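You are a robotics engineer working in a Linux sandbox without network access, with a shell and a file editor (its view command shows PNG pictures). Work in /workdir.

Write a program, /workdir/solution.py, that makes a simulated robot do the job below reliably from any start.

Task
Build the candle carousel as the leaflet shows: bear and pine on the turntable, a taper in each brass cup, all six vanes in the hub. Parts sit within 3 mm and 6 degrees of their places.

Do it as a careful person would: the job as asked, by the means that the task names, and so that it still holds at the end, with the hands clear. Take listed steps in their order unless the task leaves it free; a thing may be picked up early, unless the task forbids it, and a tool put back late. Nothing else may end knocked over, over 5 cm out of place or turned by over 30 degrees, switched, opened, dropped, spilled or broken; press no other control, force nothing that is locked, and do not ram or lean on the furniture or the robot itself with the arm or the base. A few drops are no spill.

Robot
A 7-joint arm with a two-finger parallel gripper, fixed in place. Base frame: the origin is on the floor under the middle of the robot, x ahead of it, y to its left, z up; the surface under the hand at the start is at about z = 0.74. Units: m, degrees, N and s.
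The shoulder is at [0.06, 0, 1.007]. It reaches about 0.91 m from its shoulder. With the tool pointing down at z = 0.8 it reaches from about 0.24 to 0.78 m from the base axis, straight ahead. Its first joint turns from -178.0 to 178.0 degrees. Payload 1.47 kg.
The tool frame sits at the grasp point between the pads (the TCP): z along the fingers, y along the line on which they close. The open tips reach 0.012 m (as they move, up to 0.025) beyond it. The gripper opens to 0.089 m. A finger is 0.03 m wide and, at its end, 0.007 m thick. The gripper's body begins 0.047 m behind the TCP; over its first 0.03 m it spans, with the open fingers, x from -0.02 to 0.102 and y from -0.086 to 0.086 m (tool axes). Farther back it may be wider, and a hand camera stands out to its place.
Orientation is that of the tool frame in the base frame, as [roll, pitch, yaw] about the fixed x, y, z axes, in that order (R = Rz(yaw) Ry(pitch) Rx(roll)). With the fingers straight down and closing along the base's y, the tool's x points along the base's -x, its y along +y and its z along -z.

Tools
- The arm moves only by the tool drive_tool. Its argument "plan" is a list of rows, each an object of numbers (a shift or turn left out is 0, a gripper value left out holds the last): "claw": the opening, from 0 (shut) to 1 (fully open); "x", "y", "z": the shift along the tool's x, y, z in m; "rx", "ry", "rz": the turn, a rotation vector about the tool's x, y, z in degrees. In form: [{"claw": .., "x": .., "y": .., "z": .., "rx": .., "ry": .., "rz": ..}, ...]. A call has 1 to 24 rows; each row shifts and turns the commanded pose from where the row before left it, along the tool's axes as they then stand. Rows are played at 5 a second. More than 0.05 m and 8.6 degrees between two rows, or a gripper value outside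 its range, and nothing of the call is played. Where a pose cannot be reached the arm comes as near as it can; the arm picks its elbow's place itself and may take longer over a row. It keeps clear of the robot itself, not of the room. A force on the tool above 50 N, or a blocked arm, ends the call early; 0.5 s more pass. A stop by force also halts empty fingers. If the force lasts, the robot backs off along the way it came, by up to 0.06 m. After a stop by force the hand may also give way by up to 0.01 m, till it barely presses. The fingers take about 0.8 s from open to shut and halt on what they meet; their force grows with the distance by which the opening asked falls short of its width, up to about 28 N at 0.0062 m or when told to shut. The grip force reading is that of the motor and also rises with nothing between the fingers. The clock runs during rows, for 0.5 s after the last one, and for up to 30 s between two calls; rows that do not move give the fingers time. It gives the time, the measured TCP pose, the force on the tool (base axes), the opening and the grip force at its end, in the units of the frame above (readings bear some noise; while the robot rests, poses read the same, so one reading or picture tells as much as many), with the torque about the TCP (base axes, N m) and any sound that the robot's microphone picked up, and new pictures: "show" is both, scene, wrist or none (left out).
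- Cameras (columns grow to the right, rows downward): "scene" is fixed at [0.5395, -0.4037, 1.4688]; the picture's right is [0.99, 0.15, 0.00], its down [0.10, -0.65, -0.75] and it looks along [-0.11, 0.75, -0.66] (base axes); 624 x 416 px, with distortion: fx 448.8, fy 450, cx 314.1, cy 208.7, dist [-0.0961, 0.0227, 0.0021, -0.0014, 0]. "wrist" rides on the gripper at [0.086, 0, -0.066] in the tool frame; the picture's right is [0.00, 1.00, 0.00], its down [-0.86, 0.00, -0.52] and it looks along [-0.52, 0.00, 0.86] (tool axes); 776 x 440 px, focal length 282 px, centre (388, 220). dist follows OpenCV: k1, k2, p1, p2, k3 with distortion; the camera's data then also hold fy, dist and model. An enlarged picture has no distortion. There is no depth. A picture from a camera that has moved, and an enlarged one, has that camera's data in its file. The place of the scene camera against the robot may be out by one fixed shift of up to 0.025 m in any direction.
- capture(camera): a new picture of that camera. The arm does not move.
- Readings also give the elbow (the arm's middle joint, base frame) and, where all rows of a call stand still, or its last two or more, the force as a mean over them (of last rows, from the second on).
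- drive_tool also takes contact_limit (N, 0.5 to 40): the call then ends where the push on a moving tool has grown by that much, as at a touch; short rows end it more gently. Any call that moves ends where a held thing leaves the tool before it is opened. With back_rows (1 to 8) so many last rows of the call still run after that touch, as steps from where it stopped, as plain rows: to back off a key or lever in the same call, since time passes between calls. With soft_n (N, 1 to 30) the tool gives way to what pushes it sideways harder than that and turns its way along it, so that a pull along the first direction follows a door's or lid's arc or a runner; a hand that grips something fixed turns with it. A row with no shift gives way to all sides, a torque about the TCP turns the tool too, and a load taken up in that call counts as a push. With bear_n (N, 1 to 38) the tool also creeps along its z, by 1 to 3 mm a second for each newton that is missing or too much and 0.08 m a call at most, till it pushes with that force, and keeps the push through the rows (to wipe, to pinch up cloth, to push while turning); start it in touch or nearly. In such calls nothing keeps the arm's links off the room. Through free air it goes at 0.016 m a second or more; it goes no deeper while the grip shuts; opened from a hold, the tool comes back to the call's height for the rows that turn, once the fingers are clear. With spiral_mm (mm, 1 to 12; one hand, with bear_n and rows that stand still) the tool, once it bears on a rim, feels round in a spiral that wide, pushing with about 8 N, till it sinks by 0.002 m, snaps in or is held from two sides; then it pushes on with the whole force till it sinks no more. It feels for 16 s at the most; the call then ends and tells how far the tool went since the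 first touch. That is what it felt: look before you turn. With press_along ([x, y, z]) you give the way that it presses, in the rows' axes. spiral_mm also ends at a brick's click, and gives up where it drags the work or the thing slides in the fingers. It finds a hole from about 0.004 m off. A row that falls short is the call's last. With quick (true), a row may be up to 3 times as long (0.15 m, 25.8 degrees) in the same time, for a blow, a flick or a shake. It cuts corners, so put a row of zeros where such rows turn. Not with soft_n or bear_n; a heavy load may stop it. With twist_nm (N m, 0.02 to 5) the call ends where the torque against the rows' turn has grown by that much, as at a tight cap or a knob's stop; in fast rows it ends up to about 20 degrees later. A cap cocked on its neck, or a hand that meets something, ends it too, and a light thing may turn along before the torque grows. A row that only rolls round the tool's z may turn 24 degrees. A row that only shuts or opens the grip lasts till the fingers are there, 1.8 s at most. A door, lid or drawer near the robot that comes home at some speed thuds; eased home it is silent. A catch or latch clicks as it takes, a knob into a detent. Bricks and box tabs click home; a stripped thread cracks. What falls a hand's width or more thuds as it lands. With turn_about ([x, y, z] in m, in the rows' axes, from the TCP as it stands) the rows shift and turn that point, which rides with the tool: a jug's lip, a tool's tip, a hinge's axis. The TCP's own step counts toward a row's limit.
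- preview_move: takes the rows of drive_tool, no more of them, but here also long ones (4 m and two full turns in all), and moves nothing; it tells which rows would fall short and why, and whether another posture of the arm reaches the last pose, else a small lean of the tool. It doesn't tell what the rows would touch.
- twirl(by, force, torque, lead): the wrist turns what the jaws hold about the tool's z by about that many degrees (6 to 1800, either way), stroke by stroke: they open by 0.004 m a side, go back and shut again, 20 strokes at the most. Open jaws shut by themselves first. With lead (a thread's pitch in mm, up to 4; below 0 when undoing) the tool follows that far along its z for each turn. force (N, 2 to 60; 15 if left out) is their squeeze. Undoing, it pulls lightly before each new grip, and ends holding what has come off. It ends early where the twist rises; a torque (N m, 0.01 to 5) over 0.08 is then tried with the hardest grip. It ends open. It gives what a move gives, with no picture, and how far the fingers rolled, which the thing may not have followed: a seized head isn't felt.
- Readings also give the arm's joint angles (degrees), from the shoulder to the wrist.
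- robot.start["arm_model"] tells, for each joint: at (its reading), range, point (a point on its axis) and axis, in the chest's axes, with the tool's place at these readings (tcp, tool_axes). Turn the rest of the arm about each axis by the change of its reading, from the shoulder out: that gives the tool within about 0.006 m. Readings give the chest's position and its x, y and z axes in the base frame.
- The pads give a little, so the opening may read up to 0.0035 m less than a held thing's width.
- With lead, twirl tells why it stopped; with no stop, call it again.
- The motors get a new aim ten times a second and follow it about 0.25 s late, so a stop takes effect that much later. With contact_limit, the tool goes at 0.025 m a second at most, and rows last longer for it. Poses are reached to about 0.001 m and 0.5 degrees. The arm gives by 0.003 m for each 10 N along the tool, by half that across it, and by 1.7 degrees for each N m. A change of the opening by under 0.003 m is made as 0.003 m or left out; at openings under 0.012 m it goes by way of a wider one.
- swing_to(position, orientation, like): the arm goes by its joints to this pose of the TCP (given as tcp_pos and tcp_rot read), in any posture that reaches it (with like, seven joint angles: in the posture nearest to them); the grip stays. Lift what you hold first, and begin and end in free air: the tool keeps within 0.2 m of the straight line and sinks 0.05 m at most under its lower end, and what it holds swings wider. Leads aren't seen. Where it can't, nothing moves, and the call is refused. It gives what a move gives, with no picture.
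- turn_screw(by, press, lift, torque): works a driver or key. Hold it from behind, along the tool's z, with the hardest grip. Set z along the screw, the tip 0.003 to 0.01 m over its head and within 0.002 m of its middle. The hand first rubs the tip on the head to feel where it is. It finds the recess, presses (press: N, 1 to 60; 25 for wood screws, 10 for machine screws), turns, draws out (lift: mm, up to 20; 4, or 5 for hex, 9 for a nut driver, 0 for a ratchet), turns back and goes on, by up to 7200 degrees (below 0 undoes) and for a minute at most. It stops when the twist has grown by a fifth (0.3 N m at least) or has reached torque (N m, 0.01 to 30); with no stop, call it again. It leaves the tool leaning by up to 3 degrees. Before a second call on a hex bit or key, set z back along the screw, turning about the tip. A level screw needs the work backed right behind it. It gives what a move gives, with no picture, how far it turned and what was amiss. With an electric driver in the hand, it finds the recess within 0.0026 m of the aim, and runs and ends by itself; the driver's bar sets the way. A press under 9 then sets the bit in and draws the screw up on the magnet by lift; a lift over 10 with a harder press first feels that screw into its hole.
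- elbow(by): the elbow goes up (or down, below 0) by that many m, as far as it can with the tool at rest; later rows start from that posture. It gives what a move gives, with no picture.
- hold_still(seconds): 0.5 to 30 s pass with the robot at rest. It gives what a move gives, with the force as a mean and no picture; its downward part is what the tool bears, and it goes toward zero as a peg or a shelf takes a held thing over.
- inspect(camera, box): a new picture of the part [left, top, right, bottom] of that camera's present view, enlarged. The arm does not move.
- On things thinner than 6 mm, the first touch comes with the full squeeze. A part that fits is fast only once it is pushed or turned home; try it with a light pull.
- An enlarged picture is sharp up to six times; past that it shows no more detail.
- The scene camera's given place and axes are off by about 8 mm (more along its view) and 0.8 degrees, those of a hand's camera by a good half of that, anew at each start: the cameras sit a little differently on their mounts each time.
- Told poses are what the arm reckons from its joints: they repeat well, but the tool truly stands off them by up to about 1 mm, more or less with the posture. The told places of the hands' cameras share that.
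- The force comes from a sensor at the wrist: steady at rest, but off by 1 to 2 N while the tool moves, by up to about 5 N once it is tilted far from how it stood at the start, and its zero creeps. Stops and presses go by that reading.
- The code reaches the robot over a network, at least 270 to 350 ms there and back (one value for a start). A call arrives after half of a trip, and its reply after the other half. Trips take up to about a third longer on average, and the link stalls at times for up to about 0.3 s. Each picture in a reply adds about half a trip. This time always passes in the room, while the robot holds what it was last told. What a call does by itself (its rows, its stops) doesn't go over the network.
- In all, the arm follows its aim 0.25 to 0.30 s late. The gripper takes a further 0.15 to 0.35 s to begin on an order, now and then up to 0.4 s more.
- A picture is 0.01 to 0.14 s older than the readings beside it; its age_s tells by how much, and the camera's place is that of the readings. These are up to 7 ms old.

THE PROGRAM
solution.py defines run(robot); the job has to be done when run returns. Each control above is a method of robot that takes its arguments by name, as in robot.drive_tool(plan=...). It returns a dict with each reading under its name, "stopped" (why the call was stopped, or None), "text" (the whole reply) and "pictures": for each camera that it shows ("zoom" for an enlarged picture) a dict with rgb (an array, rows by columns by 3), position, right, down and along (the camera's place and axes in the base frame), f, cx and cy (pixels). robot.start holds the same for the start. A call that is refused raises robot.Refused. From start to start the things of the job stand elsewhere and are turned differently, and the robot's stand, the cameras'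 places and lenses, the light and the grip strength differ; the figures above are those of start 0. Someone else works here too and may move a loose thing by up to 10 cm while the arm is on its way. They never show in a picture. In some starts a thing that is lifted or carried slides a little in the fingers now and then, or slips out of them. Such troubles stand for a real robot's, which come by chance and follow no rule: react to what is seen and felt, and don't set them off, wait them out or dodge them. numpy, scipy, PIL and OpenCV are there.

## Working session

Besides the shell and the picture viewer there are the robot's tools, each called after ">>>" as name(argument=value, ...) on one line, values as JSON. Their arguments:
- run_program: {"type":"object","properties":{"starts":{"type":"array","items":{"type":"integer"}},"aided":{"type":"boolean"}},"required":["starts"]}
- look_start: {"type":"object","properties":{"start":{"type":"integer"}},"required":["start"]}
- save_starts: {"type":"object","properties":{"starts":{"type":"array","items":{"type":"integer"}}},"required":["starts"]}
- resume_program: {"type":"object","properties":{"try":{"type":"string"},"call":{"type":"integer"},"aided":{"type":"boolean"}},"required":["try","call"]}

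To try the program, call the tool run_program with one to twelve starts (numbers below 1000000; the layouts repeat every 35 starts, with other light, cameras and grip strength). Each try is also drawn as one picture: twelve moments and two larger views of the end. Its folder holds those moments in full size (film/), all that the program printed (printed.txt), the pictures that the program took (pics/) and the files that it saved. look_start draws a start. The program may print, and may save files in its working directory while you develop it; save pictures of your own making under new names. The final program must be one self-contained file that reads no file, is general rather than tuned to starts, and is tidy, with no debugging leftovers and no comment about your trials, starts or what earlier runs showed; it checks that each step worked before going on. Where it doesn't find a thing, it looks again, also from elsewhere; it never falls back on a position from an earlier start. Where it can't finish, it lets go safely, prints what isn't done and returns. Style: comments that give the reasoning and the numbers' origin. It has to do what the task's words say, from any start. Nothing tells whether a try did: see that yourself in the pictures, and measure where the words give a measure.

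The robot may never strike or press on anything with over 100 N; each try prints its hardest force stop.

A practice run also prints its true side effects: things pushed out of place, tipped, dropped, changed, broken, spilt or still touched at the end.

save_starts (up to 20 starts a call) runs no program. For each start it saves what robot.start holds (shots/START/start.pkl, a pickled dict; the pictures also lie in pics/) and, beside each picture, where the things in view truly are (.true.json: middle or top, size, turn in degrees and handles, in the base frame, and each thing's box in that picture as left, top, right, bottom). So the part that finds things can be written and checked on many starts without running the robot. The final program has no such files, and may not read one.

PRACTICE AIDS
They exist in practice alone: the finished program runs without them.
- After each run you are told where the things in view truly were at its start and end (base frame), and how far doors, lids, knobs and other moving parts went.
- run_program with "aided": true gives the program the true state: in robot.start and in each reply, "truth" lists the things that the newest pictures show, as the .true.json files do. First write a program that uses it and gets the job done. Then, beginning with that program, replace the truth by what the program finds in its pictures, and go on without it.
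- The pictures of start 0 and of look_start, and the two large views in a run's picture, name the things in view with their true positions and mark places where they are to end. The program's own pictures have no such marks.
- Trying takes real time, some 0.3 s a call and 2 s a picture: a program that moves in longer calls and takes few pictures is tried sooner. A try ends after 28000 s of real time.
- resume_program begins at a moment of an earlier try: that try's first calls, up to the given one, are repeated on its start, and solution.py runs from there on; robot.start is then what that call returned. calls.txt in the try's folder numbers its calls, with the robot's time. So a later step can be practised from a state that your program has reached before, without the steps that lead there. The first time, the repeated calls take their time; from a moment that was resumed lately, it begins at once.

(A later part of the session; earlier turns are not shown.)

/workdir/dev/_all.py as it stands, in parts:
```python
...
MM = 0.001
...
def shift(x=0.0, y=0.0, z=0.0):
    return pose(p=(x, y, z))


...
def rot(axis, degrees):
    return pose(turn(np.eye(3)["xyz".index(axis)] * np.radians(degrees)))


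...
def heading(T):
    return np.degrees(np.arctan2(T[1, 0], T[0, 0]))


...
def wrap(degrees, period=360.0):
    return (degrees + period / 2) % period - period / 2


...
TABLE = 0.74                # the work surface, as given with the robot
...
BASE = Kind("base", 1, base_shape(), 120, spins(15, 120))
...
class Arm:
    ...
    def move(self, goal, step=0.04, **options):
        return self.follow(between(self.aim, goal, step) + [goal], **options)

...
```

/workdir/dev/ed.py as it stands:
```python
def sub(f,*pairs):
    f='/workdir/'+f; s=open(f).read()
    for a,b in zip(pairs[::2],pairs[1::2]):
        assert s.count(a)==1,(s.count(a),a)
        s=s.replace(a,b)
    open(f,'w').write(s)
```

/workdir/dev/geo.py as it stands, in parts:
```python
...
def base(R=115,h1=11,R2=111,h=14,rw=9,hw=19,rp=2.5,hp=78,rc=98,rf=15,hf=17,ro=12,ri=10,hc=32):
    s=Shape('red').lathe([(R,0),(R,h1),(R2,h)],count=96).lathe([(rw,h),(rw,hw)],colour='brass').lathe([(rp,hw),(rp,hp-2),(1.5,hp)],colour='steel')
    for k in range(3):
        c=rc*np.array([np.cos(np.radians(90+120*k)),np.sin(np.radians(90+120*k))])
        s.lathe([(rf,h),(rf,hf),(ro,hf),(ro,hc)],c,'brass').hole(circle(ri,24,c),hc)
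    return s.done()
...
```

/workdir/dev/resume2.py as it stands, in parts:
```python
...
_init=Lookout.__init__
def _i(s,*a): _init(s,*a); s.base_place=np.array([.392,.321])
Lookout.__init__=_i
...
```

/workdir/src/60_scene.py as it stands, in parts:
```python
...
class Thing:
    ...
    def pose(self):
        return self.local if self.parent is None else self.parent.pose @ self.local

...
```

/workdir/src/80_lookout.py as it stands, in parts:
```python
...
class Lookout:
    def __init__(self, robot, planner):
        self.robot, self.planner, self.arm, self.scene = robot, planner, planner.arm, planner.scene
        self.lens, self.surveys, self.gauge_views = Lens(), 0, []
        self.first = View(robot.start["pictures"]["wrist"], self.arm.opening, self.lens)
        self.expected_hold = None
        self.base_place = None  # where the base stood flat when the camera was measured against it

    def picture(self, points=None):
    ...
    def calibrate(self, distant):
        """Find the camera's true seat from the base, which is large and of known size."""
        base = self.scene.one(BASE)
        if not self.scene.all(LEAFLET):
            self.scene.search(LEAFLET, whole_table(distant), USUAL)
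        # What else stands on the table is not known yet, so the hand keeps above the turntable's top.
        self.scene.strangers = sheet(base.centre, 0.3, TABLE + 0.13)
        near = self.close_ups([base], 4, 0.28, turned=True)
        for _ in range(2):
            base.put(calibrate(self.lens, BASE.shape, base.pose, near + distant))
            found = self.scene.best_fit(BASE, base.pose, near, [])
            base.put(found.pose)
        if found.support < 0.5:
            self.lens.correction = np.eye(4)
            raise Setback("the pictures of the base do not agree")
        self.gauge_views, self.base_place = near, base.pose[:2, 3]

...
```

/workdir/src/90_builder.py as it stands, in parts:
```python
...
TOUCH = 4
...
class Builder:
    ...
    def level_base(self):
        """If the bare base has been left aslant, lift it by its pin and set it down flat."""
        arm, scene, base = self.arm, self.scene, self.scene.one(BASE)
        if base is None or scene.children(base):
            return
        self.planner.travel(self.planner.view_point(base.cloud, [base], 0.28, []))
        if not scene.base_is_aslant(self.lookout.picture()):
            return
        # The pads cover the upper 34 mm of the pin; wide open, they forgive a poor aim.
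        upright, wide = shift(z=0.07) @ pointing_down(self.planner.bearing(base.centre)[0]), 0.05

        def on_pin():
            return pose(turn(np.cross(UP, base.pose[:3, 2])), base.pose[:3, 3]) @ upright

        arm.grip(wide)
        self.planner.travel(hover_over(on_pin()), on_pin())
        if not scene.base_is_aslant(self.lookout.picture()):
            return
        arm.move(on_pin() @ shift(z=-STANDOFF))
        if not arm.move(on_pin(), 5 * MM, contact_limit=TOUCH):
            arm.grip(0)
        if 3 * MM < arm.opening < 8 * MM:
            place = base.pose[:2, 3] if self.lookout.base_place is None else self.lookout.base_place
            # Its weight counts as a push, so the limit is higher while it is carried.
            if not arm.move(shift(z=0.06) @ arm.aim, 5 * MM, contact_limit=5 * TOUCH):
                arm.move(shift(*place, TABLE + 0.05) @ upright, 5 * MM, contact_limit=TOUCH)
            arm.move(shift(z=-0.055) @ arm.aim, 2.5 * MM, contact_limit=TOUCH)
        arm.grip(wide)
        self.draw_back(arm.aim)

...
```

View /workdir/runs/031_start386/film.png

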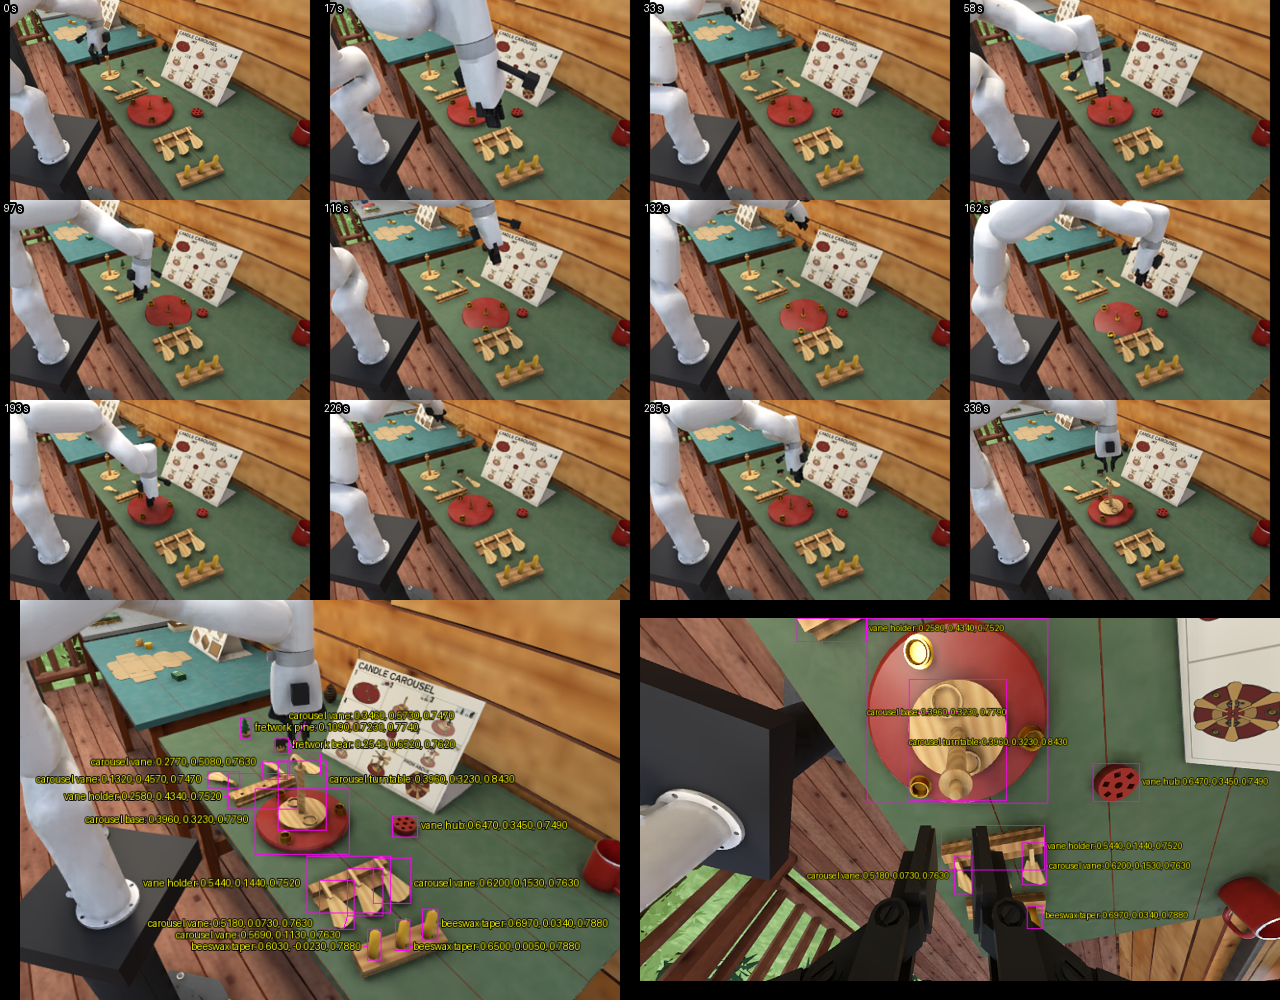

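```bash
cd /workdir && dev/py - <<'EOF'
from ed import sub
sub('src/80_lookout.py','''        self.base_place = None  # where the base stood flat when the camera was measured against it
''','''        self.flat_base = None  # the base's pose when the camera was measured against it
''','''self.gauge_views, self.base_place = near, base.pose[:2, 3]''','''self.gauge_views, self.flat_base = near, base.pose''')
sub('src/90_builder.py','''            place = base.pose[:2, 3] if self.lookout.base_place is None else self.lookout.base_place
            # Its weight counts as a push, so the limit is higher while it is carried.
            if not arm.move(shift(z=0.06) @ arm.aim, 5 * MM, contact_limit=5 * TOUCH):
                arm.move(shift(*place, TABLE + 0.05) @ upright, 5 * MM, contact_limit=TOUCH)
            arm.move(shift(z=-0.055) @ arm.aim, 2.5 * MM, contact_limit=TOUCH)
''','''            home = base.pose if self.lookout.flat_base is None else self.lookout.flat_base
            back = rot("z", wrap(heading(home) - heading(base.pose), BASE.period))
            # Its weight of 7 N counts as a push while it is taken up.
            if not arm.move(shift(z=0.06) @ arm.aim, 5 * MM, contact_limit=5 * TOUCH):
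                arm.move(shift(*home[:2, 3], TABLE + 0.05) @ back @ upright, 5 * MM, contact_limit=TOUCH)
            arm.move(shift(z=-0.065) @ arm.aim, 2.5 * MM, contact_limit=TOUCH)
''')
sub('dev/resume2.py','s.base_place=np.array([.392,.321])',"s.flat_base=shift(.392,.321,.74)@rot('z',-41-90)")
EOF
sed -n '1,232p' src/60_scene.py
```

```text
# ---------------------------------------------------------------------------
# What stands where
# ---------------------------------------------------------------------------

# The share of its edges that the pictures bear out: about a quarter for a wrong pose, a half for
# a small dark thing from afar, three quarters from close by.
FOUND, SURE = 0.4, 0.65
# With less than this share of its edges in sight, a thing that spins freely cannot be placed.
GLIMPSE = 0.35
# How a thing is searched for: by colour as it usually stands, by its edges where it lies on
# something of its own colour, on any of its sides, and leaning any way.
USUAL, ON_WOOD, FALLEN, ASKEW = range(4)
# The play of the carousel's bearings, as spreads about the seat; both spin freely.
PLAY = {TURNTABLE: (0.8, 0.8, 0.8, 0.8, 0.8, 15), HUB: (1.5, 1.5, 0.8, 2, 2, 15)}
# How far a part may be from its place, as the task gives it. A vane whose peg is home sits as
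# well as it can; it droops by 4 degrees in its socket, and as much again on a tipped hub.
TOLERANCE, DROOP = (3 * MM, 6), (3 * MM, 14)


class Thing:
    """Something on the table. Once built in or held, it has a parent and rides on it."""

    def __init__(self, kind, T):
        self.kind, self.local = kind, T
        self.parent, self.seat, self.firm = None, None, False

    @property
    def pose(self):
        return self.local if self.parent is None else self.parent.pose @ self.local

    def put(self, T):
        self.local = T if self.parent is None else inv(self.parent.pose) @ T

    def turn_least(self, T):
        """Go to T, or to the twin of it that is turned least from the present pose."""
        spin = heading(inv(self.pose) @ T)
        self.put(T @ rot("z", (wrap(spin, self.kind.period) if self.kind.period else 0) - spin))

    def attach(self, parent, seat=None):
        T = self.pose
        self.parent, self.seat = parent, seat
        self.put(T)

    @property
    def body(self):
        return self.kind.shape, self.pose

    @property
    def cloud(self):
        return apply(self.pose, self.kind.shape.cloud)

    @property
    def corners(self):
        return apply(self.pose, self.kind.shape.corners)

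    @property
    def centre(self):
        return apply(self.pose, self.kind.shape.centre)

    @property
    def standing(self):
        return lean(self.pose) < 3 and abs(self.pose[2, 3] - TABLE) < 2.5 * MM

    def misfit(self, place):
        """Distance and angle from a place; the spin of a part on a round seat does not count."""
        change = inv(place) @ self.pose
        spin = wrap(heading(change), self.kind.period) if self.kind in (BEAR, PINE, VANE) else 0
        return np.linalg.norm(change[:3, 3]), np.hypot(lean(change), spin)

    def sits_in(self, parent, seat):
        limits = DROOP if self.kind is VANE else TOLERANCE
        return bool(np.all(np.less(self.misfit(parent.pose @ seat), limits)))


def tipping(sockets):
    """How the hub leans with vanes in these sockets. A vane's weight acts 67 mm out and the hub
    weighs about two and a half vanes; once that turns it over the 13 mm rim of the collar, it
    leans as far as the spigot lets it."""
    pull = sum((socket[:3, 0] for socket in sockets), np.zeros(3))
    if 67 * np.linalg.norm(pull) < 13 * (2.5 + len(sockets)):
        return np.eye(4)
    towards = rot("z", np.degrees(np.arctan2(pull[1], pull[0])))
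    return towards @ shift(12.5 * MM) @ rot("y", 4.5) @ shift(-13 * MM) @ inv(towards)


def share_shown(view, shape, T, others=()):
    probes = apply(T, some(shape.cloud, 30))
    return (view.shows(probes) & ~view.hidden(probes, others)).mean()


def telling_views(views, shape, T, most=5):
    """The views that show the most of the shape, and show it largest."""
    def worth(view):
        distance = np.linalg.norm(view.camera[:3, 3] - apply(T, shape.centre))
        return share_shown(view, shape, T) ** 2 * view.f / distance
    return sorted(views, key=worth, reverse=True)[:most]


def colour_share(views, shape, T, others):
    """The share of a shape's visible points that have its colours; a half if none shows."""
    index, matches = some(np.arange(len(shape.core)), 80), [np.full(10, 0.5)]
    probes = apply(T, shape.core[index])
    for view in views:
        seen = view.shows(probes) & ~view.hidden(probes, others)
        rgb = view.rgb[tuple(view.project(probes[seen])[0][:, ::-1].round().astype(int).T)]
        colours = shape.cloud_colours[index[seen]]
        # In the shade a dark part loses its hue, but it shows less red than the table, and wood more.
        dark = (hues(rgb) - view.lens.table_hue) @ (1, 0, 1) < 0
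        matches.append(np.where(np.isin(colours, DARK), dark, view.lens.likeness(rgb, colours)))
    return np.concatenate(matches).mean()


def merit(found):
    return found.support * min(found.seen / 0.5, 1)


def best_heading(kind, found, views, others, sigma):
    """A picture with few of its marks in it suits a round thing at any heading, so another one
    is only taken where the marks are plainly seen."""
    def evidence(rival):
        # Marks that are there have over 0.3 of their edges borne out; wood grain gives less.
        marks, hiding = MARKS[kind], [(kind.shape, rival.pose), *others]
        return sum(share_shown(view, marks, rival.pose, hiding)
                   * (fit(marks, rival.pose, [view], reaches=(), others=hiding).support - 0.3)
                   for view in views)

    views = telling_views(views, kind.shape, found.pose)
    if found.support > SURE and evidence(found) > -0.01:
        return found
    same, *turned = (fit(kind.shape, found.pose @ spin, views, sigma, others=others) for spin in kind.doubts)
    found = same if merit(same) > merit(found) + 0.04 else found
    rival = max(same, *turned, key=evidence)
    return rival if evidence(rival) > max(evidence(found), 0) + 0.025 else found


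class Scene:
    def __init__(self):
        self.things, self.outline, self.strangers = [], None, np.zeros((0, 3))
        self.doubted = []  # (kind, pose) that a close look did not bear out
        self.hunches = {}  # for each kind, the best find that was too weak to count

    def all(self, kind):
        return [thing for thing in self.things if thing.kind is kind]

    def one(self, kind):
        return next(iter(self.all(kind)), None)

    def loose(self, kind):
        return [thing for thing in self.all(kind) if thing.parent is None]

    def children(self, parent):
        return [thing for thing in self.things if thing.parent is parent]

    def family(self, thing):
        """The thing and all that rides on it, parents first."""
        return [thing] + [kin for child in self.children(thing) for kin in self.family(child)]

    def bodies(self, *but):
        return [thing.body for thing in self.things if thing not in but]

    def in_doubt(self, kind, T):
        return any(other is kind and alike(kind, T, place, 0.01, 20) for other, place in self.doubted)

    def missing(self):
        return [kind for kind in KINDS if len(self.all(kind)) < kind.count]

    def undone(self):
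        """The steps that lack parts, in the leaflet's order."""
        return [kind for kind in STEPS if len(self.all(kind)) - len(self.loose(kind)) < kind.count]

    def open_seats(self, kind):
        """(parent, seat) for the empty seats that the carousel so far offers this kind."""
        carrier, seats = STEPS.get(kind, (None, ()))
        return [(parent, seat) for parent in self.all(carrier) for seat in seats
                if (carrier is BASE or parent.parent)
                and not any(child.seat is seat for child in self.children(parent))]

    def adopt(self):
        """Count the loose parts that sit in a proper seat as built in."""
        for kind in STEPS:
            for part in self.loose(kind):
                for parent, seat in self.open_seats(kind):
                    if part.sits_in(parent, seat):
                        part.attach(parent, seat)

    def host(self, part):
        """The thing in one of whose holes a loose part stands, in the kit or askew on the carousel."""
        for carrier, seats in (STORES.get(part.kind, (None, ())), STEPS[part.kind]):
            for thing, seat in itertools.product(self.all(carrier), seats):
                if gap(thing.pose @ seat, part.pose)[0] < 8 * MM:
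                    return thing
        return None

    def loosen(self, thing):
        for kin in self.family(thing):
            kin.attach(None)

    def overlaps(self, kind, T, leeway=1):
        """Whether a thing at T would run through a known one or through the table."""
        core = apply(T, some(kind.shape.core, 150))
        inside = core[:, 2] < TABLE - 2 * MM
        for shape, other in self.bodies():
            inside |= shape.clearance(apply(inv(other), core)) < 0
        # The solids have no holes, and a taper stands in its block with a fifth of its length.
        return inside.mean() > leeway * (0.35 if kind is TAPER else 0.2)

    def disc(self):
        """Points all over the disc in which vanes on the hub may spin."""
        return [apply(hub.pose @ spin @ SOCKETS[0], some(VANE.shape.cloud, 100))
                for hub in self.all(HUB) if hub.parent for spin in spins(10, 360)]

    def lying_on(self, thing):
        """The other loose parts that lie over this one."""
        cloud, covers = thing.cloud, []
        tree = cKDTree(cloud[:, :2])
        for other in self.things:
            if other is not thing and other.parent is None and other.kind in STEPS:
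                distance, index = tree.query(other.cloud[:, :2])
                over = distance < 2 * MM
                if over.any() and np.median(other.cloud[over, 2] - cloud[index[over], 2]) > 0:
                    covers.append(other)
        return covers

    def left_its_place(self, thing, view):
        """Whether the picture shows bare table where a quarter or more of the thing should be."""
        probes = apply(thing.pose, some(thing.kind.shape.core, 120))
        probes = probes[view.shows(probes) & ~view.hidden(probes, [])]
        if len(probes) < 50:
            return False
        # Bare for 3 mm around, so that a thin thing need not be placed exactly.
```

```bash
cd /workdir && cat dev/build.sh && dev/build.sh dev/spy.py && python3 -m py_compile solution.py && wc -l solution.py && awk 'length>110 {print FILENAME": "FNR}' src/*.py
```

```text
#!/bin/sh
# dev/build.sh [extra files...]  -> solution.py (no argument: final)
cd /workdir; cat src/*.py "$@" > solution.py; python3 -m py_compile solution.py && wc -l solution.py
3006 solution.py
3006 solution.py
```

```bash
cd /workdir && wc -l src/*.py && cat src/90_builder.py
```

```text
    28 src/00_head.py
    67 src/10_geometry.py
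   172 src/20_shape.py
   173 src/30_kit.py
   235 src/40_arm.py
   548 src/50_vision.py
   465 src/60_scene.py
   625 src/70_planning.py
   248 src/80_lookout.py
   369 src/90_builder.py
  2930 total


# ---------------------------------------------------------------------------
# Building
# ---------------------------------------------------------------------------

# The force reading is off by 1 to 2 N on the move, so a touch counts from twice that.
TOUCH = 4
# Where to try (mm, along and across the camera's line of sight) if a part lands on its seat's
# rim: the tightest fit, a figure's, has 1.3 mm of play, and a picture tells least along its sight.
TRIES = ((0, 0), (0, 0), (1.3, 0), (-1.3, 0), (0, 1.3), (0, -1.3), (2.6, 0), (-2.6, 0))
# Thirteen parts, some taken twice, and room for mishaps; so many rounds in vain end the work.
ROUNDS, PATIENCE = 80, 18
# Of the task's 6 degrees, 2 are kept for the error in measuring how a figure is turned.
CROOKED = 4


class Builder:
    def __init__(self, robot):
        self.arm, self.scene = Arm(robot), Scene()
        self.planner = Planner(self.arm, self.scene)
        self.lookout = Lookout(robot, self.planner)
        # A refused call, or a fit that has too little to go on, is a setback like any other.
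        self.setbacks = (Setback, robot.Refused, ValueError)

    def build(self):
        """Work through the leaflet; after any setback, look at everything anew."""
        known, idle = False, 0
        for _ in range(ROUNDS):
            idle += 1
            if idle > PATIENCE:
                return
            try:
                if self.arm.load:
                    self.deliver(to_seat=False)
                if not known:
                    self.survey()
                    known = True
                if self.scene.undone():
                    idle *= not self.advance(self.scene.undone()[0])
                    continue
                self.lookout.audit()
                if not self.scene.undone():
                    return
            except self.setbacks as setback:
                print(f"Setback: {setback}.")
                known = False

    def survey(self):
        self.rise()
        try:
            self.lookout.survey()
        except Setback:
            self.level_base()
            raise

    def level_base(self):
        """If the bare base has been left aslant, lift it by its pin and set it down flat."""
        arm, scene, base = self.arm, self.scene, self.scene.one(BASE)
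        if base is None or scene.children(base):
            return
        self.planner.travel(self.planner.view_point(base.cloud, [base], 0.28, []))
        if not scene.base_is_aslant(self.lookout.picture()):
            return
        # The pads cover the upper 34 mm of the pin; wide open, they forgive a poor aim.
        upright, wide = shift(z=0.07) @ pointing_down(self.planner.bearing(base.centre)[0]), 0.05

        def on_pin():
            return pose(turn(np.cross(UP, base.pose[:3, 2])), base.pose[:3, 3]) @ upright

        arm.grip(wide)
        self.planner.travel(hover_over(on_pin()), on_pin())
        if not scene.base_is_aslant(self.lookout.picture()):
            return
        arm.move(on_pin() @ shift(z=-STANDOFF))
        if not arm.move(on_pin(), 5 * MM, contact_limit=TOUCH):
            arm.grip(0)
        if 3 * MM < arm.opening < 8 * MM:
            home = base.pose if self.lookout.flat_base is None else self.lookout.flat_base
            back = rot("z", wrap(heading(home) - heading(base.pose), BASE.period))
            # Its weight of 7 N counts as a push while it is taken up.
            if not arm.move(shift(z=0.06) @ arm.aim, 5 * MM, contact_limit=5 * TOUCH):
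                arm.move(shift(*home[:2, 3], TABLE + 0.05) @ back @ upright, 5 * MM, contact_limit=TOUCH)
            arm.move(shift(z=-0.065) @ arm.aim, 2.5 * MM, contact_limit=TOUCH)
        arm.grip(wide)
        self.draw_back(arm.aim)

    def rise(self):
        """Lift the empty hand to the survey's height, in the upright posture that plans count on."""
        arm, chain = self.arm, self.arm.chain
        if not self.scene.things:
            arm.move(shift(z=max(0, 1.1 - arm.aim[2, 3])) @ arm.aim)
        azimuth = self.planner.bearing(arm.pose[:3, 3])[0]
        tool = (shift(*chain.shoulder[:2], 1.1) @ rot("z", azimuth) @ shift(0.45)
                @ pointing_down(np.clip(-np.degrees(arm.joints[6]), -120, 120)))
        if self.scene.things:
            self.planner.travel(tool)
        else:
            arm.swing(tool, chain.inverse(tool)[0][0])
        # Nearly shut, the fingers hide the least of the picture.
        arm.grip(0.02)

    def advance(self, kind):
        """Move one part for this step. Tells whether it is now built in."""
        part = self.choose(kind)
        views = self.lookout.study(part)
        if not part.parent:
            self.carry(part, views, to_seat=part.kind is kind)
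        if part.parent and part.kind in (BEAR, PINE):
            self.true_up(part)
        return part.parent is not None

    def carry(self, part, views, to_seat):
        """Take a part to its seat if that is asked and can be done, or else to a better place."""
        plan = self.planner.plan(part, to_seat)
        if plan.grasp is None:
            self.push(part, views)
            return
        tool = part.pose @ plan.grasp.tool
        with self.planner.attempt(tool):
            self.take(part, plan.grasp, views)
            self.deliver(to_seat)
        if plan.goal.home and not part.parent:
            self.planner.shunned += [tool, plan.goal.pose @ plan.grasp.hold]

    def true_up(self, figure):
        """A foot that brushes its ring spins the turntable under the figure, by 1.5 degrees for each
        millimetre. So measure its heading from close by, and set it in anew if that is poor."""
        for _ in range(2):
            views, parent, seat = self.lookout.study(figure), figure.parent, figure.seat
            if parent and figure.misfit(parent.pose @ seat)[1] < CROOKED:
                return
            figure.attach(None)
            if self.planner.plan(figure).grasp is None:
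                figure.attach(parent, seat)
                return
            self.carry(figure, views, to_seat=True)
            if not figure.parent:
                return

    def choose(self, kind):
        """The part of this kind that is easiest to take, or else another that is in its way."""
        parts = self.scene.loose(kind)
        if not parts:
            raise Setback(f"no loose {kind.name} is to be seen")
        free = [part for part in parts if not self.scene.lying_on(part)]
        plans, space = [self.planner.plan(part) for part in free], Space(self.scene, *free)
        # What the hub's vanes will come to hang over goes first.
        costs = [plan.cost - 100 * bool(plan.grasp and space.roofs(part.pose @ plan.grasp.tool, plan.grasp))
                 for part, plan in zip(free, plans)]
        if min(costs, default=np.inf) < np.inf:
            return free[np.argmin(costs)]
        # Clear away what lies on them, else draw one out from under it, else make room beside them.
        tree = cKDTree(np.vstack([part.cloud for part in parts]))
        near = [other for step in STEPS if step is not kind for other in self.scene.loose(step)
                if tree.query(other.cloud)[0].min() < 0.04]
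        covers = [cover for part in parts for cover in self.scene.lying_on(part)]
        return next((part for part in covers + parts + near
                     if self.planner.plan(part, to_seat=part.kind is kind).grasp),
                    min(covers + parts, key=lambda part: bool(self.scene.host(part))))

    def push(self, part, views):
        """Push a part that leaves the pads no room into the open, with the shut fingertips."""
        arm, name, before = self.arm, part.kind.name, part.centre
        strokes = [] if self.scene.host(part) else itertools.islice(self.planner.strokes(part), 0, 40, 3)
        for stroke in strokes:
            tool = self.planner.push_start(part, stroke)
            if tool is not None:
                break
        else:
            raise Setback(f"there is no way to take the {name}")
        arm.grip(0)
        with self.planner.attempt(tool):
            self.planner.travel(shift(z=0.05) @ tool, tool)
            views.append(self.lookout.picture(part.corners))
            if not self.lookout.confirm(part, views) or np.linalg.norm(part.centre - before) > 3 * MM:
                raise Setback(f"the {name} is not where it was")
            # The parts weigh under a newton, so anything that can be felt is a jam.
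            blocked = (arm.move(tool, 5 * MM, contact_limit=TOUCH)
                       or arm.move(shift(*stroke) @ tool, 4 * MM, contact_limit=TOUCH))
            arm.move(shift(*0.05 * UP - 3 * MM * unit(stroke)) @ arm.aim, 0.01)
            if blocked:
                self.planner.jams.append((before, unit(stroke)))
                raise Setback(f"the {name} cannot be pushed that way")
        part.put(shift(*stroke - 6 * MM * unit(stroke)) @ part.pose)

    def take(self, part, grasp, views):
        arm, name, planned = self.arm, part.kind.name, part.pose @ grasp.tool
        arm.grip(opened(grasp))
        self.planner.travel(hover_over(planned), planned)
        views.append(self.lookout.picture(part.corners))
        if not self.lookout.confirm(part, views) or gap(planned, part.pose @ grasp.tool)[0] > 6 * MM:
            raise Setback(f"the {name} is not where it was")
        tool = part.pose @ grasp.tool
        arm.move(tool @ shift(z=-STANDOFF))
        arm.move(tool, 5 * MM, contact_limit=1.5 * TOUCH)
        miss = (inv(arm.pose) @ tool)[:3, 3]
        if np.linalg.norm(miss) > 2.5 * MM:
            self.draw_back(tool)
            raise Setback(f"something was in the way to the {name}")
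        arm.grip(0)
        if not 0.55 * grasp.width < arm.opening < grasp.width + 2.5 * MM:
            arm.grip(max(opened(grasp), arm.opening + GAP))
            self.draw_back(tool)
            raise Setback(f"the fingers did not shut on the {name}")
        by_shank = part.kind is VANE and abs(grasp.tool[0, 1]) < 0.5
        hold = shift(miss[0], 0, miss[2]) @ inv(squared(grasp.tool, arm.opening) if by_shank else grasp.tool)
        self.lift(part, hold)
        # A vane only stays put in the fingers within about 11 degrees of flat on its shank.
        part.firm = grasp.firm and (part.kind is not VANE or abs(part.local[1, 1]) > 0.98)

    def lift(self, part, hold):
        """Lift a part that has just been gripped, and see that it alone has come up."""
        arm, host, rise = self.arm, self.scene.host(part), shift(z=lift_height(part))
        gripped = eased = arm.aim
        if host and part.kind is VANE:
            # Its blade's weight cocks the peg by 5 degrees; set upright, it slides out freely.
            peg = part.pose @ shift(z=-6 * MM)
            eased = peg @ rot("y", -4) @ inv(peg) @ gripped
        self.scene.things.remove(part)
        part.parent, part.local, part.firm = arm, hold, False
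        arm.load, self.lookout.expected_hold = part, hold
        if not arm.follow([eased, *between(eased, rise @ eased, 5 * MM)], contact_limit=2.5 * TOUCH):
            view = self.lookout.picture(part.corners)
            self.lookout.check_hold(view)
            if not (host and self.lookout.came_along(host, view, rise @ eased @ inv(gripped))):
                return
        arm.move(gripped, 3 * MM, contact_limit=TOUCH)
        self.let_go()
        raise Setback(f"the {part.kind.name} is caught on something")

    def draw_back(self, tool):
        """Back along the fingers and then up, as far as the arm reaches."""
        poses = np.array([*between(self.arm.aim, tool @ shift(z=-STANDOFF), 8 * MM), hover_over(tool)])
        self.arm.follow(poses[self.arm.chain.inverse(poses, self.arm.joints)[1] > -90])

    def let_go(self, parent=None, seat=None):
        part, self.arm.load = self.arm.load, None
        part.attach(parent, seat)
        self.scene.things.append(part)
        self.arm.grip(self.arm.opening + 2 * GAP)
        self.draw_back(self.arm.aim)

    def deliver(self, to_seat):
        """Bring the held part to a seat, planning anew whenever that has moved; else put it down."""
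        part = self.arm.load
        for count in range(6):
            goal = self.planner.plan(part, to_seat and count < 5).goal
            if goal is None:
                raise Setback(f"there is no place for the {part.kind.name}")
            tool = goal.pose @ inv(part.local)
            with self.planner.attempt(tool):
                if goal.home is None:
                    return self.put_down(tool, goal.rise)
                if self.approach(goal):
                    return self.insert(goal)
            if nearly(tool, self.over(goal, 0)):
                self.planner.shunned.append(tool)

    def put_down(self, tool, rise):
        part = self.arm.load
        self.planner.travel(shift(z=rise) @ tool, tool)
        self.arm.move(shift(z=-MM) @ tool, 2.5 * MM, contact_limit=TOUCH)
        self.let_go()
        # It now falls onto the side that is nearest to how it was held, keeping its heading.
        rest = max(part.kind.rests, key=lambda T: T[2, :3] @ part.pose[2, :3])
        rest = rot("z", heading(part.pose @ inv(rest))) @ rest
        part.put(shift(*(part.centre - apply(rest, part.kind.shape.centre))[:2], TABLE) @ rest)

    def place_of(self, goal):
        """The goal's pose as its parent now stands."""
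        return goal.home[0].pose @ goal.home[1] @ goal.spin

    def over(self, goal, rise):
        """The tool pose that holds the part so high over its seat."""
        place = self.place_of(goal)
        along_seat = min(rise, self.arm.load.kind.entry)
        return (raised(rise, goal.outward) @ shift(z=-along_seat) @ place @ shift(z=along_seat)
                @ inv(self.arm.load.local))

    def aim_at(self, goal, views):
        """Look at the part and its seat together. Tells whether both are still as planned."""
        part, parent = self.arm.load, goal.home[0]
        around = np.linalg.norm(parent.cloud - goal.pose[:3, 3], axis=1) < part.kind.shape.radius + 0.045
        views.append(self.lookout.picture(np.r_[part.corners, parent.cloud[around]]))
        before = self.over(goal, 0)
        self.lookout.check_hold(views[-1])
        return self.lookout.confirm(parent, views) and nearly(before, self.over(goal, 0))

    def approach(self, goal):
        """Come down over the seat in stages, with a look at each: someone may move the carousel.
        Tells whether the part now hangs just over its seat."""
        arm, low, planned = self.arm, self.arm.load.kind.entry + 0.01, self.over(goal, 0)
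        rises = np.linspace(goal.rise, low, 2 + int((goal.rise - low) / 0.07))
        rises = rises[self.planner.reach([self.over(goal, rise) for rise in rises], planned)[1] > 1]
        if not len(rises):
            return False
        high, views = self.over(goal, rises[0]), []
        self.planner.travel(high, planned)
        self.lookout.find_carousel(goal.home[0])
        if not nearly(planned, self.over(goal, 0)):
            return False
        if not nearly(high, arm.pose):
            self.planner.travel(high, planned)
        for rise in rises:
            blocked = rise < rises[0] and arm.move(self.over(goal, rise), 5 * MM, contact_limit=TOUCH)
            if blocked or not self.aim_at(goal, views):
                arm.move(high, 0.02)
                self.lookout.find_carousel(goal.home[0])
                return False
        return True

    def insert(self, goal):
        """Lower the part into its seat by touch, let go, and see that it sits there."""
        arm, part, (parent, seat) = self.arm, self.arm.load, goal.home
        entry, sight = part.kind.entry, rot("z", heading(arm.pose))
        for along, across in TRIES:
            aside = shift(*apply(sight, (along * MM, across * MM, 0)))
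            arm.settle(aside @ self.over(goal, entry + 3 * MM))
            # Rows of 1.5 mm go at 7.5 mm/s; a stop comes 0.25 s late, which adds about 6 N.
            down = (self.over(goal, -2 * MM) - self.over(goal, entry + 3 * MM))[:3, 3]
            arm.move(shift(*down) @ arm.aim, 1.5 * MM, contact_limit=TOUCH)
            # On the rim, the part would stand as high as its entry: 5.7 mm for a figure, more for others.
            if (inv(self.place_of(goal)) @ part.pose)[2, 3] < max(2.8 * MM, entry / 3):
                break
            arm.move(self.over(goal, entry + 0.01), 4 * MM)
            if not self.aim_at(goal, []):
                arm.move(shift(z=0.02) @ arm.aim, 0.01)
                raise Setback(f"the seat of the {part.kind.name} has moved")
        else:
            raise Setback(f"the {part.kind.name} does not go into its seat")
        part.put(self.place_of(goal))
        self.let_go(parent, seat)
        views = [self.lookout.picture(np.r_[part.corners, apply(part.pose, level(circle(0.045, 8), 0))])]
        self.scene.refit(parent, views)
        if self.scene.refit(part, views).support < 0.55 or not part.sits_in(parent, seat):
            self.lookout.study(part)

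    def finish(self):
        """Leave the hand empty and clear of everything, and tell what is not done."""
        for step in (self.lower_load, self.rise):
            try:
                step()
            except self.setbacks as setback:
                print(f"Setback: {setback}.")
        undone = [kind.name for kind in self.scene.undone()]
        print(f"Not built in: {', '.join(undone)}." if undone else "The carousel is built.")

    def lower_load(self):
        """Put a part that is still held on the table, or at least lower it onto what is below."""
        try:
            if self.arm.load:
                self.deliver(to_seat=False)
        finally:
            if self.arm.load:
                drop = self.arm.load.corners[:, 2].min() - TABLE
                self.arm.move(shift(z=-drop) @ self.arm.aim, 3 * MM, contact_limit=TOUCH)
                self.let_go()


def nearly(A, B):
    """Whether a tool pose is so near to another that the room planned for it still holds."""
    return bool(np.all(np.less(gap(A, B), (8 * MM, 8))))


def run(robot):
    builder = Builder(robot)
    builder.build()
    builder.finish()
```

```bash
cd /workdir && rm -rf dev/src_032 && cp -r src dev/src_032 && tail -30 solution.py
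```

```text
        f"misfit {thing.misfit(thing.parent.pose@thing.seat)[0]*1e3:.1f}mm {thing.misfit(thing.parent.pose@thing.seat)[1]:.1f}deg" if thing.parent else '',versus(thing.kind,F.pose),f'{dt:.1f}s')
trace(Scene,'refit',lambda s,t,v:t.pose,refitted)
trace(Scene,'reconsider',after=lambda s,F,x,dt,t,f,top:log(f"  reconsider {t.kind.name} {f.support:.2f}->{F.support:.2f} {versus(t.kind,F.pose)} {dt:.0f}s"))
trace(Scene,'search',lambda s,*a:len(s.things),lambda s,r,n,dt,kind,top,e:log(f"    search {kind.name} effort{e} +{len(s.things)-n} {dt:.0f}s",[ps(t.pose) for t in s.things[n:]]))
def held(self,r,x,dt,view):
    L=self.arm.load; F=fit(L.kind.shape,L.pose,[type('V',(View,),{'__init__':lambda s:s.__dict__.update(view.__dict__,own=view.own[:1])})()],reaches=(),others=self.scene.bodies())
    D=L.local@inv(x); log(f"    hold {L.kind.name} s{F.support:.2f} seen{F.seen:.2f} vs expected {ps(D)} {'SLID' if x is not self.expected_hold else ''} {versus(L.kind,L.pose)}")
trace(Lookout,'check_hold',lambda s,v:s.expected_hold,held)
def planned(self,P,x,dt,part,*a,**k):
    log(f"    plan {part.kind.name} cost {P.cost:.1f} {dt:.1f}s",*(() if P.grasp is None else (f"grasp {ps(P.grasp.tool)} w{P.grasp.width*1e3:.1f}",'seat' if P.goal.home else 'TABLE',ps(P.goal.pose))))
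trace(Planner,'plan',after=planned)
trace(Lookout,'calibrate',after=lambda s,r,x,dt,v:log('  calibrated',ps(s.lens.correction),s.scene.one(BASE) and versus(BASE,s.scene.one(BASE).pose)))
trace(Lookout,'calibrate_near',after=lambda s,r,x,dt:log('  calibrated near',ps(s.lens.correction)))
trace(Lookout,'survey',lambda s:log('SURVEY t',STATE['clock']),lambda s,r,x,dt:(dump(),log(f'  surveyed {dt:.0f}s missing',[k.name for k in s.scene.missing()],'strangers',len(s.scene.strangers)//10)))
trace(Lookout,'audit',lambda s:log('  AUDIT'))
trace(Lookout,'find_carousel',lambda s,c:log('  find_carousel'))
trace(Lookout,'study',lambda s,t:log('  study',t.kind.name,ps(t.pose)))
trace(Builder,'advance',lambda s,k:log('STEP',k.name,'t',STATE['clock'],'call',STATE['n']),lambda s,r,x,dt,k:(dump(),log('  built' if r else '  NOT built',f'{dt:.0f}s cpu')))
for _n in ('take','approach','insert','put_down'): trace(Builder,_n,lambda s,*a,_n=_n:log('  '+_n))
def went(self,r,x,dt,goal,step=0,**k):
    if step==1.5*MM: log(f"  lowered: touched {r} short {(self.pose-goal)[:3,3]*1e3}")
trace(Arm,'move',after=went)
trace(Arm,'settle',after=lambda s,r,x,dt,g:log(f"    settled {(s.pose-g)[:3,3]*1e3} {gap(s.pose,g)[1]:.1f}deg"))
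_print=print
def print(*a): log('PRINT',*a,'t',STATE['clock'],'call',STATE['n']); str(a[0]).startswith('Setback') or _print(*a)
_run=run
def run(robot):
    try: _run(Spy(robot))
    except Exception: log(traceback.format_exc()); _print('CRASH',traceback.format_exc()[-300:])
    dump()
```

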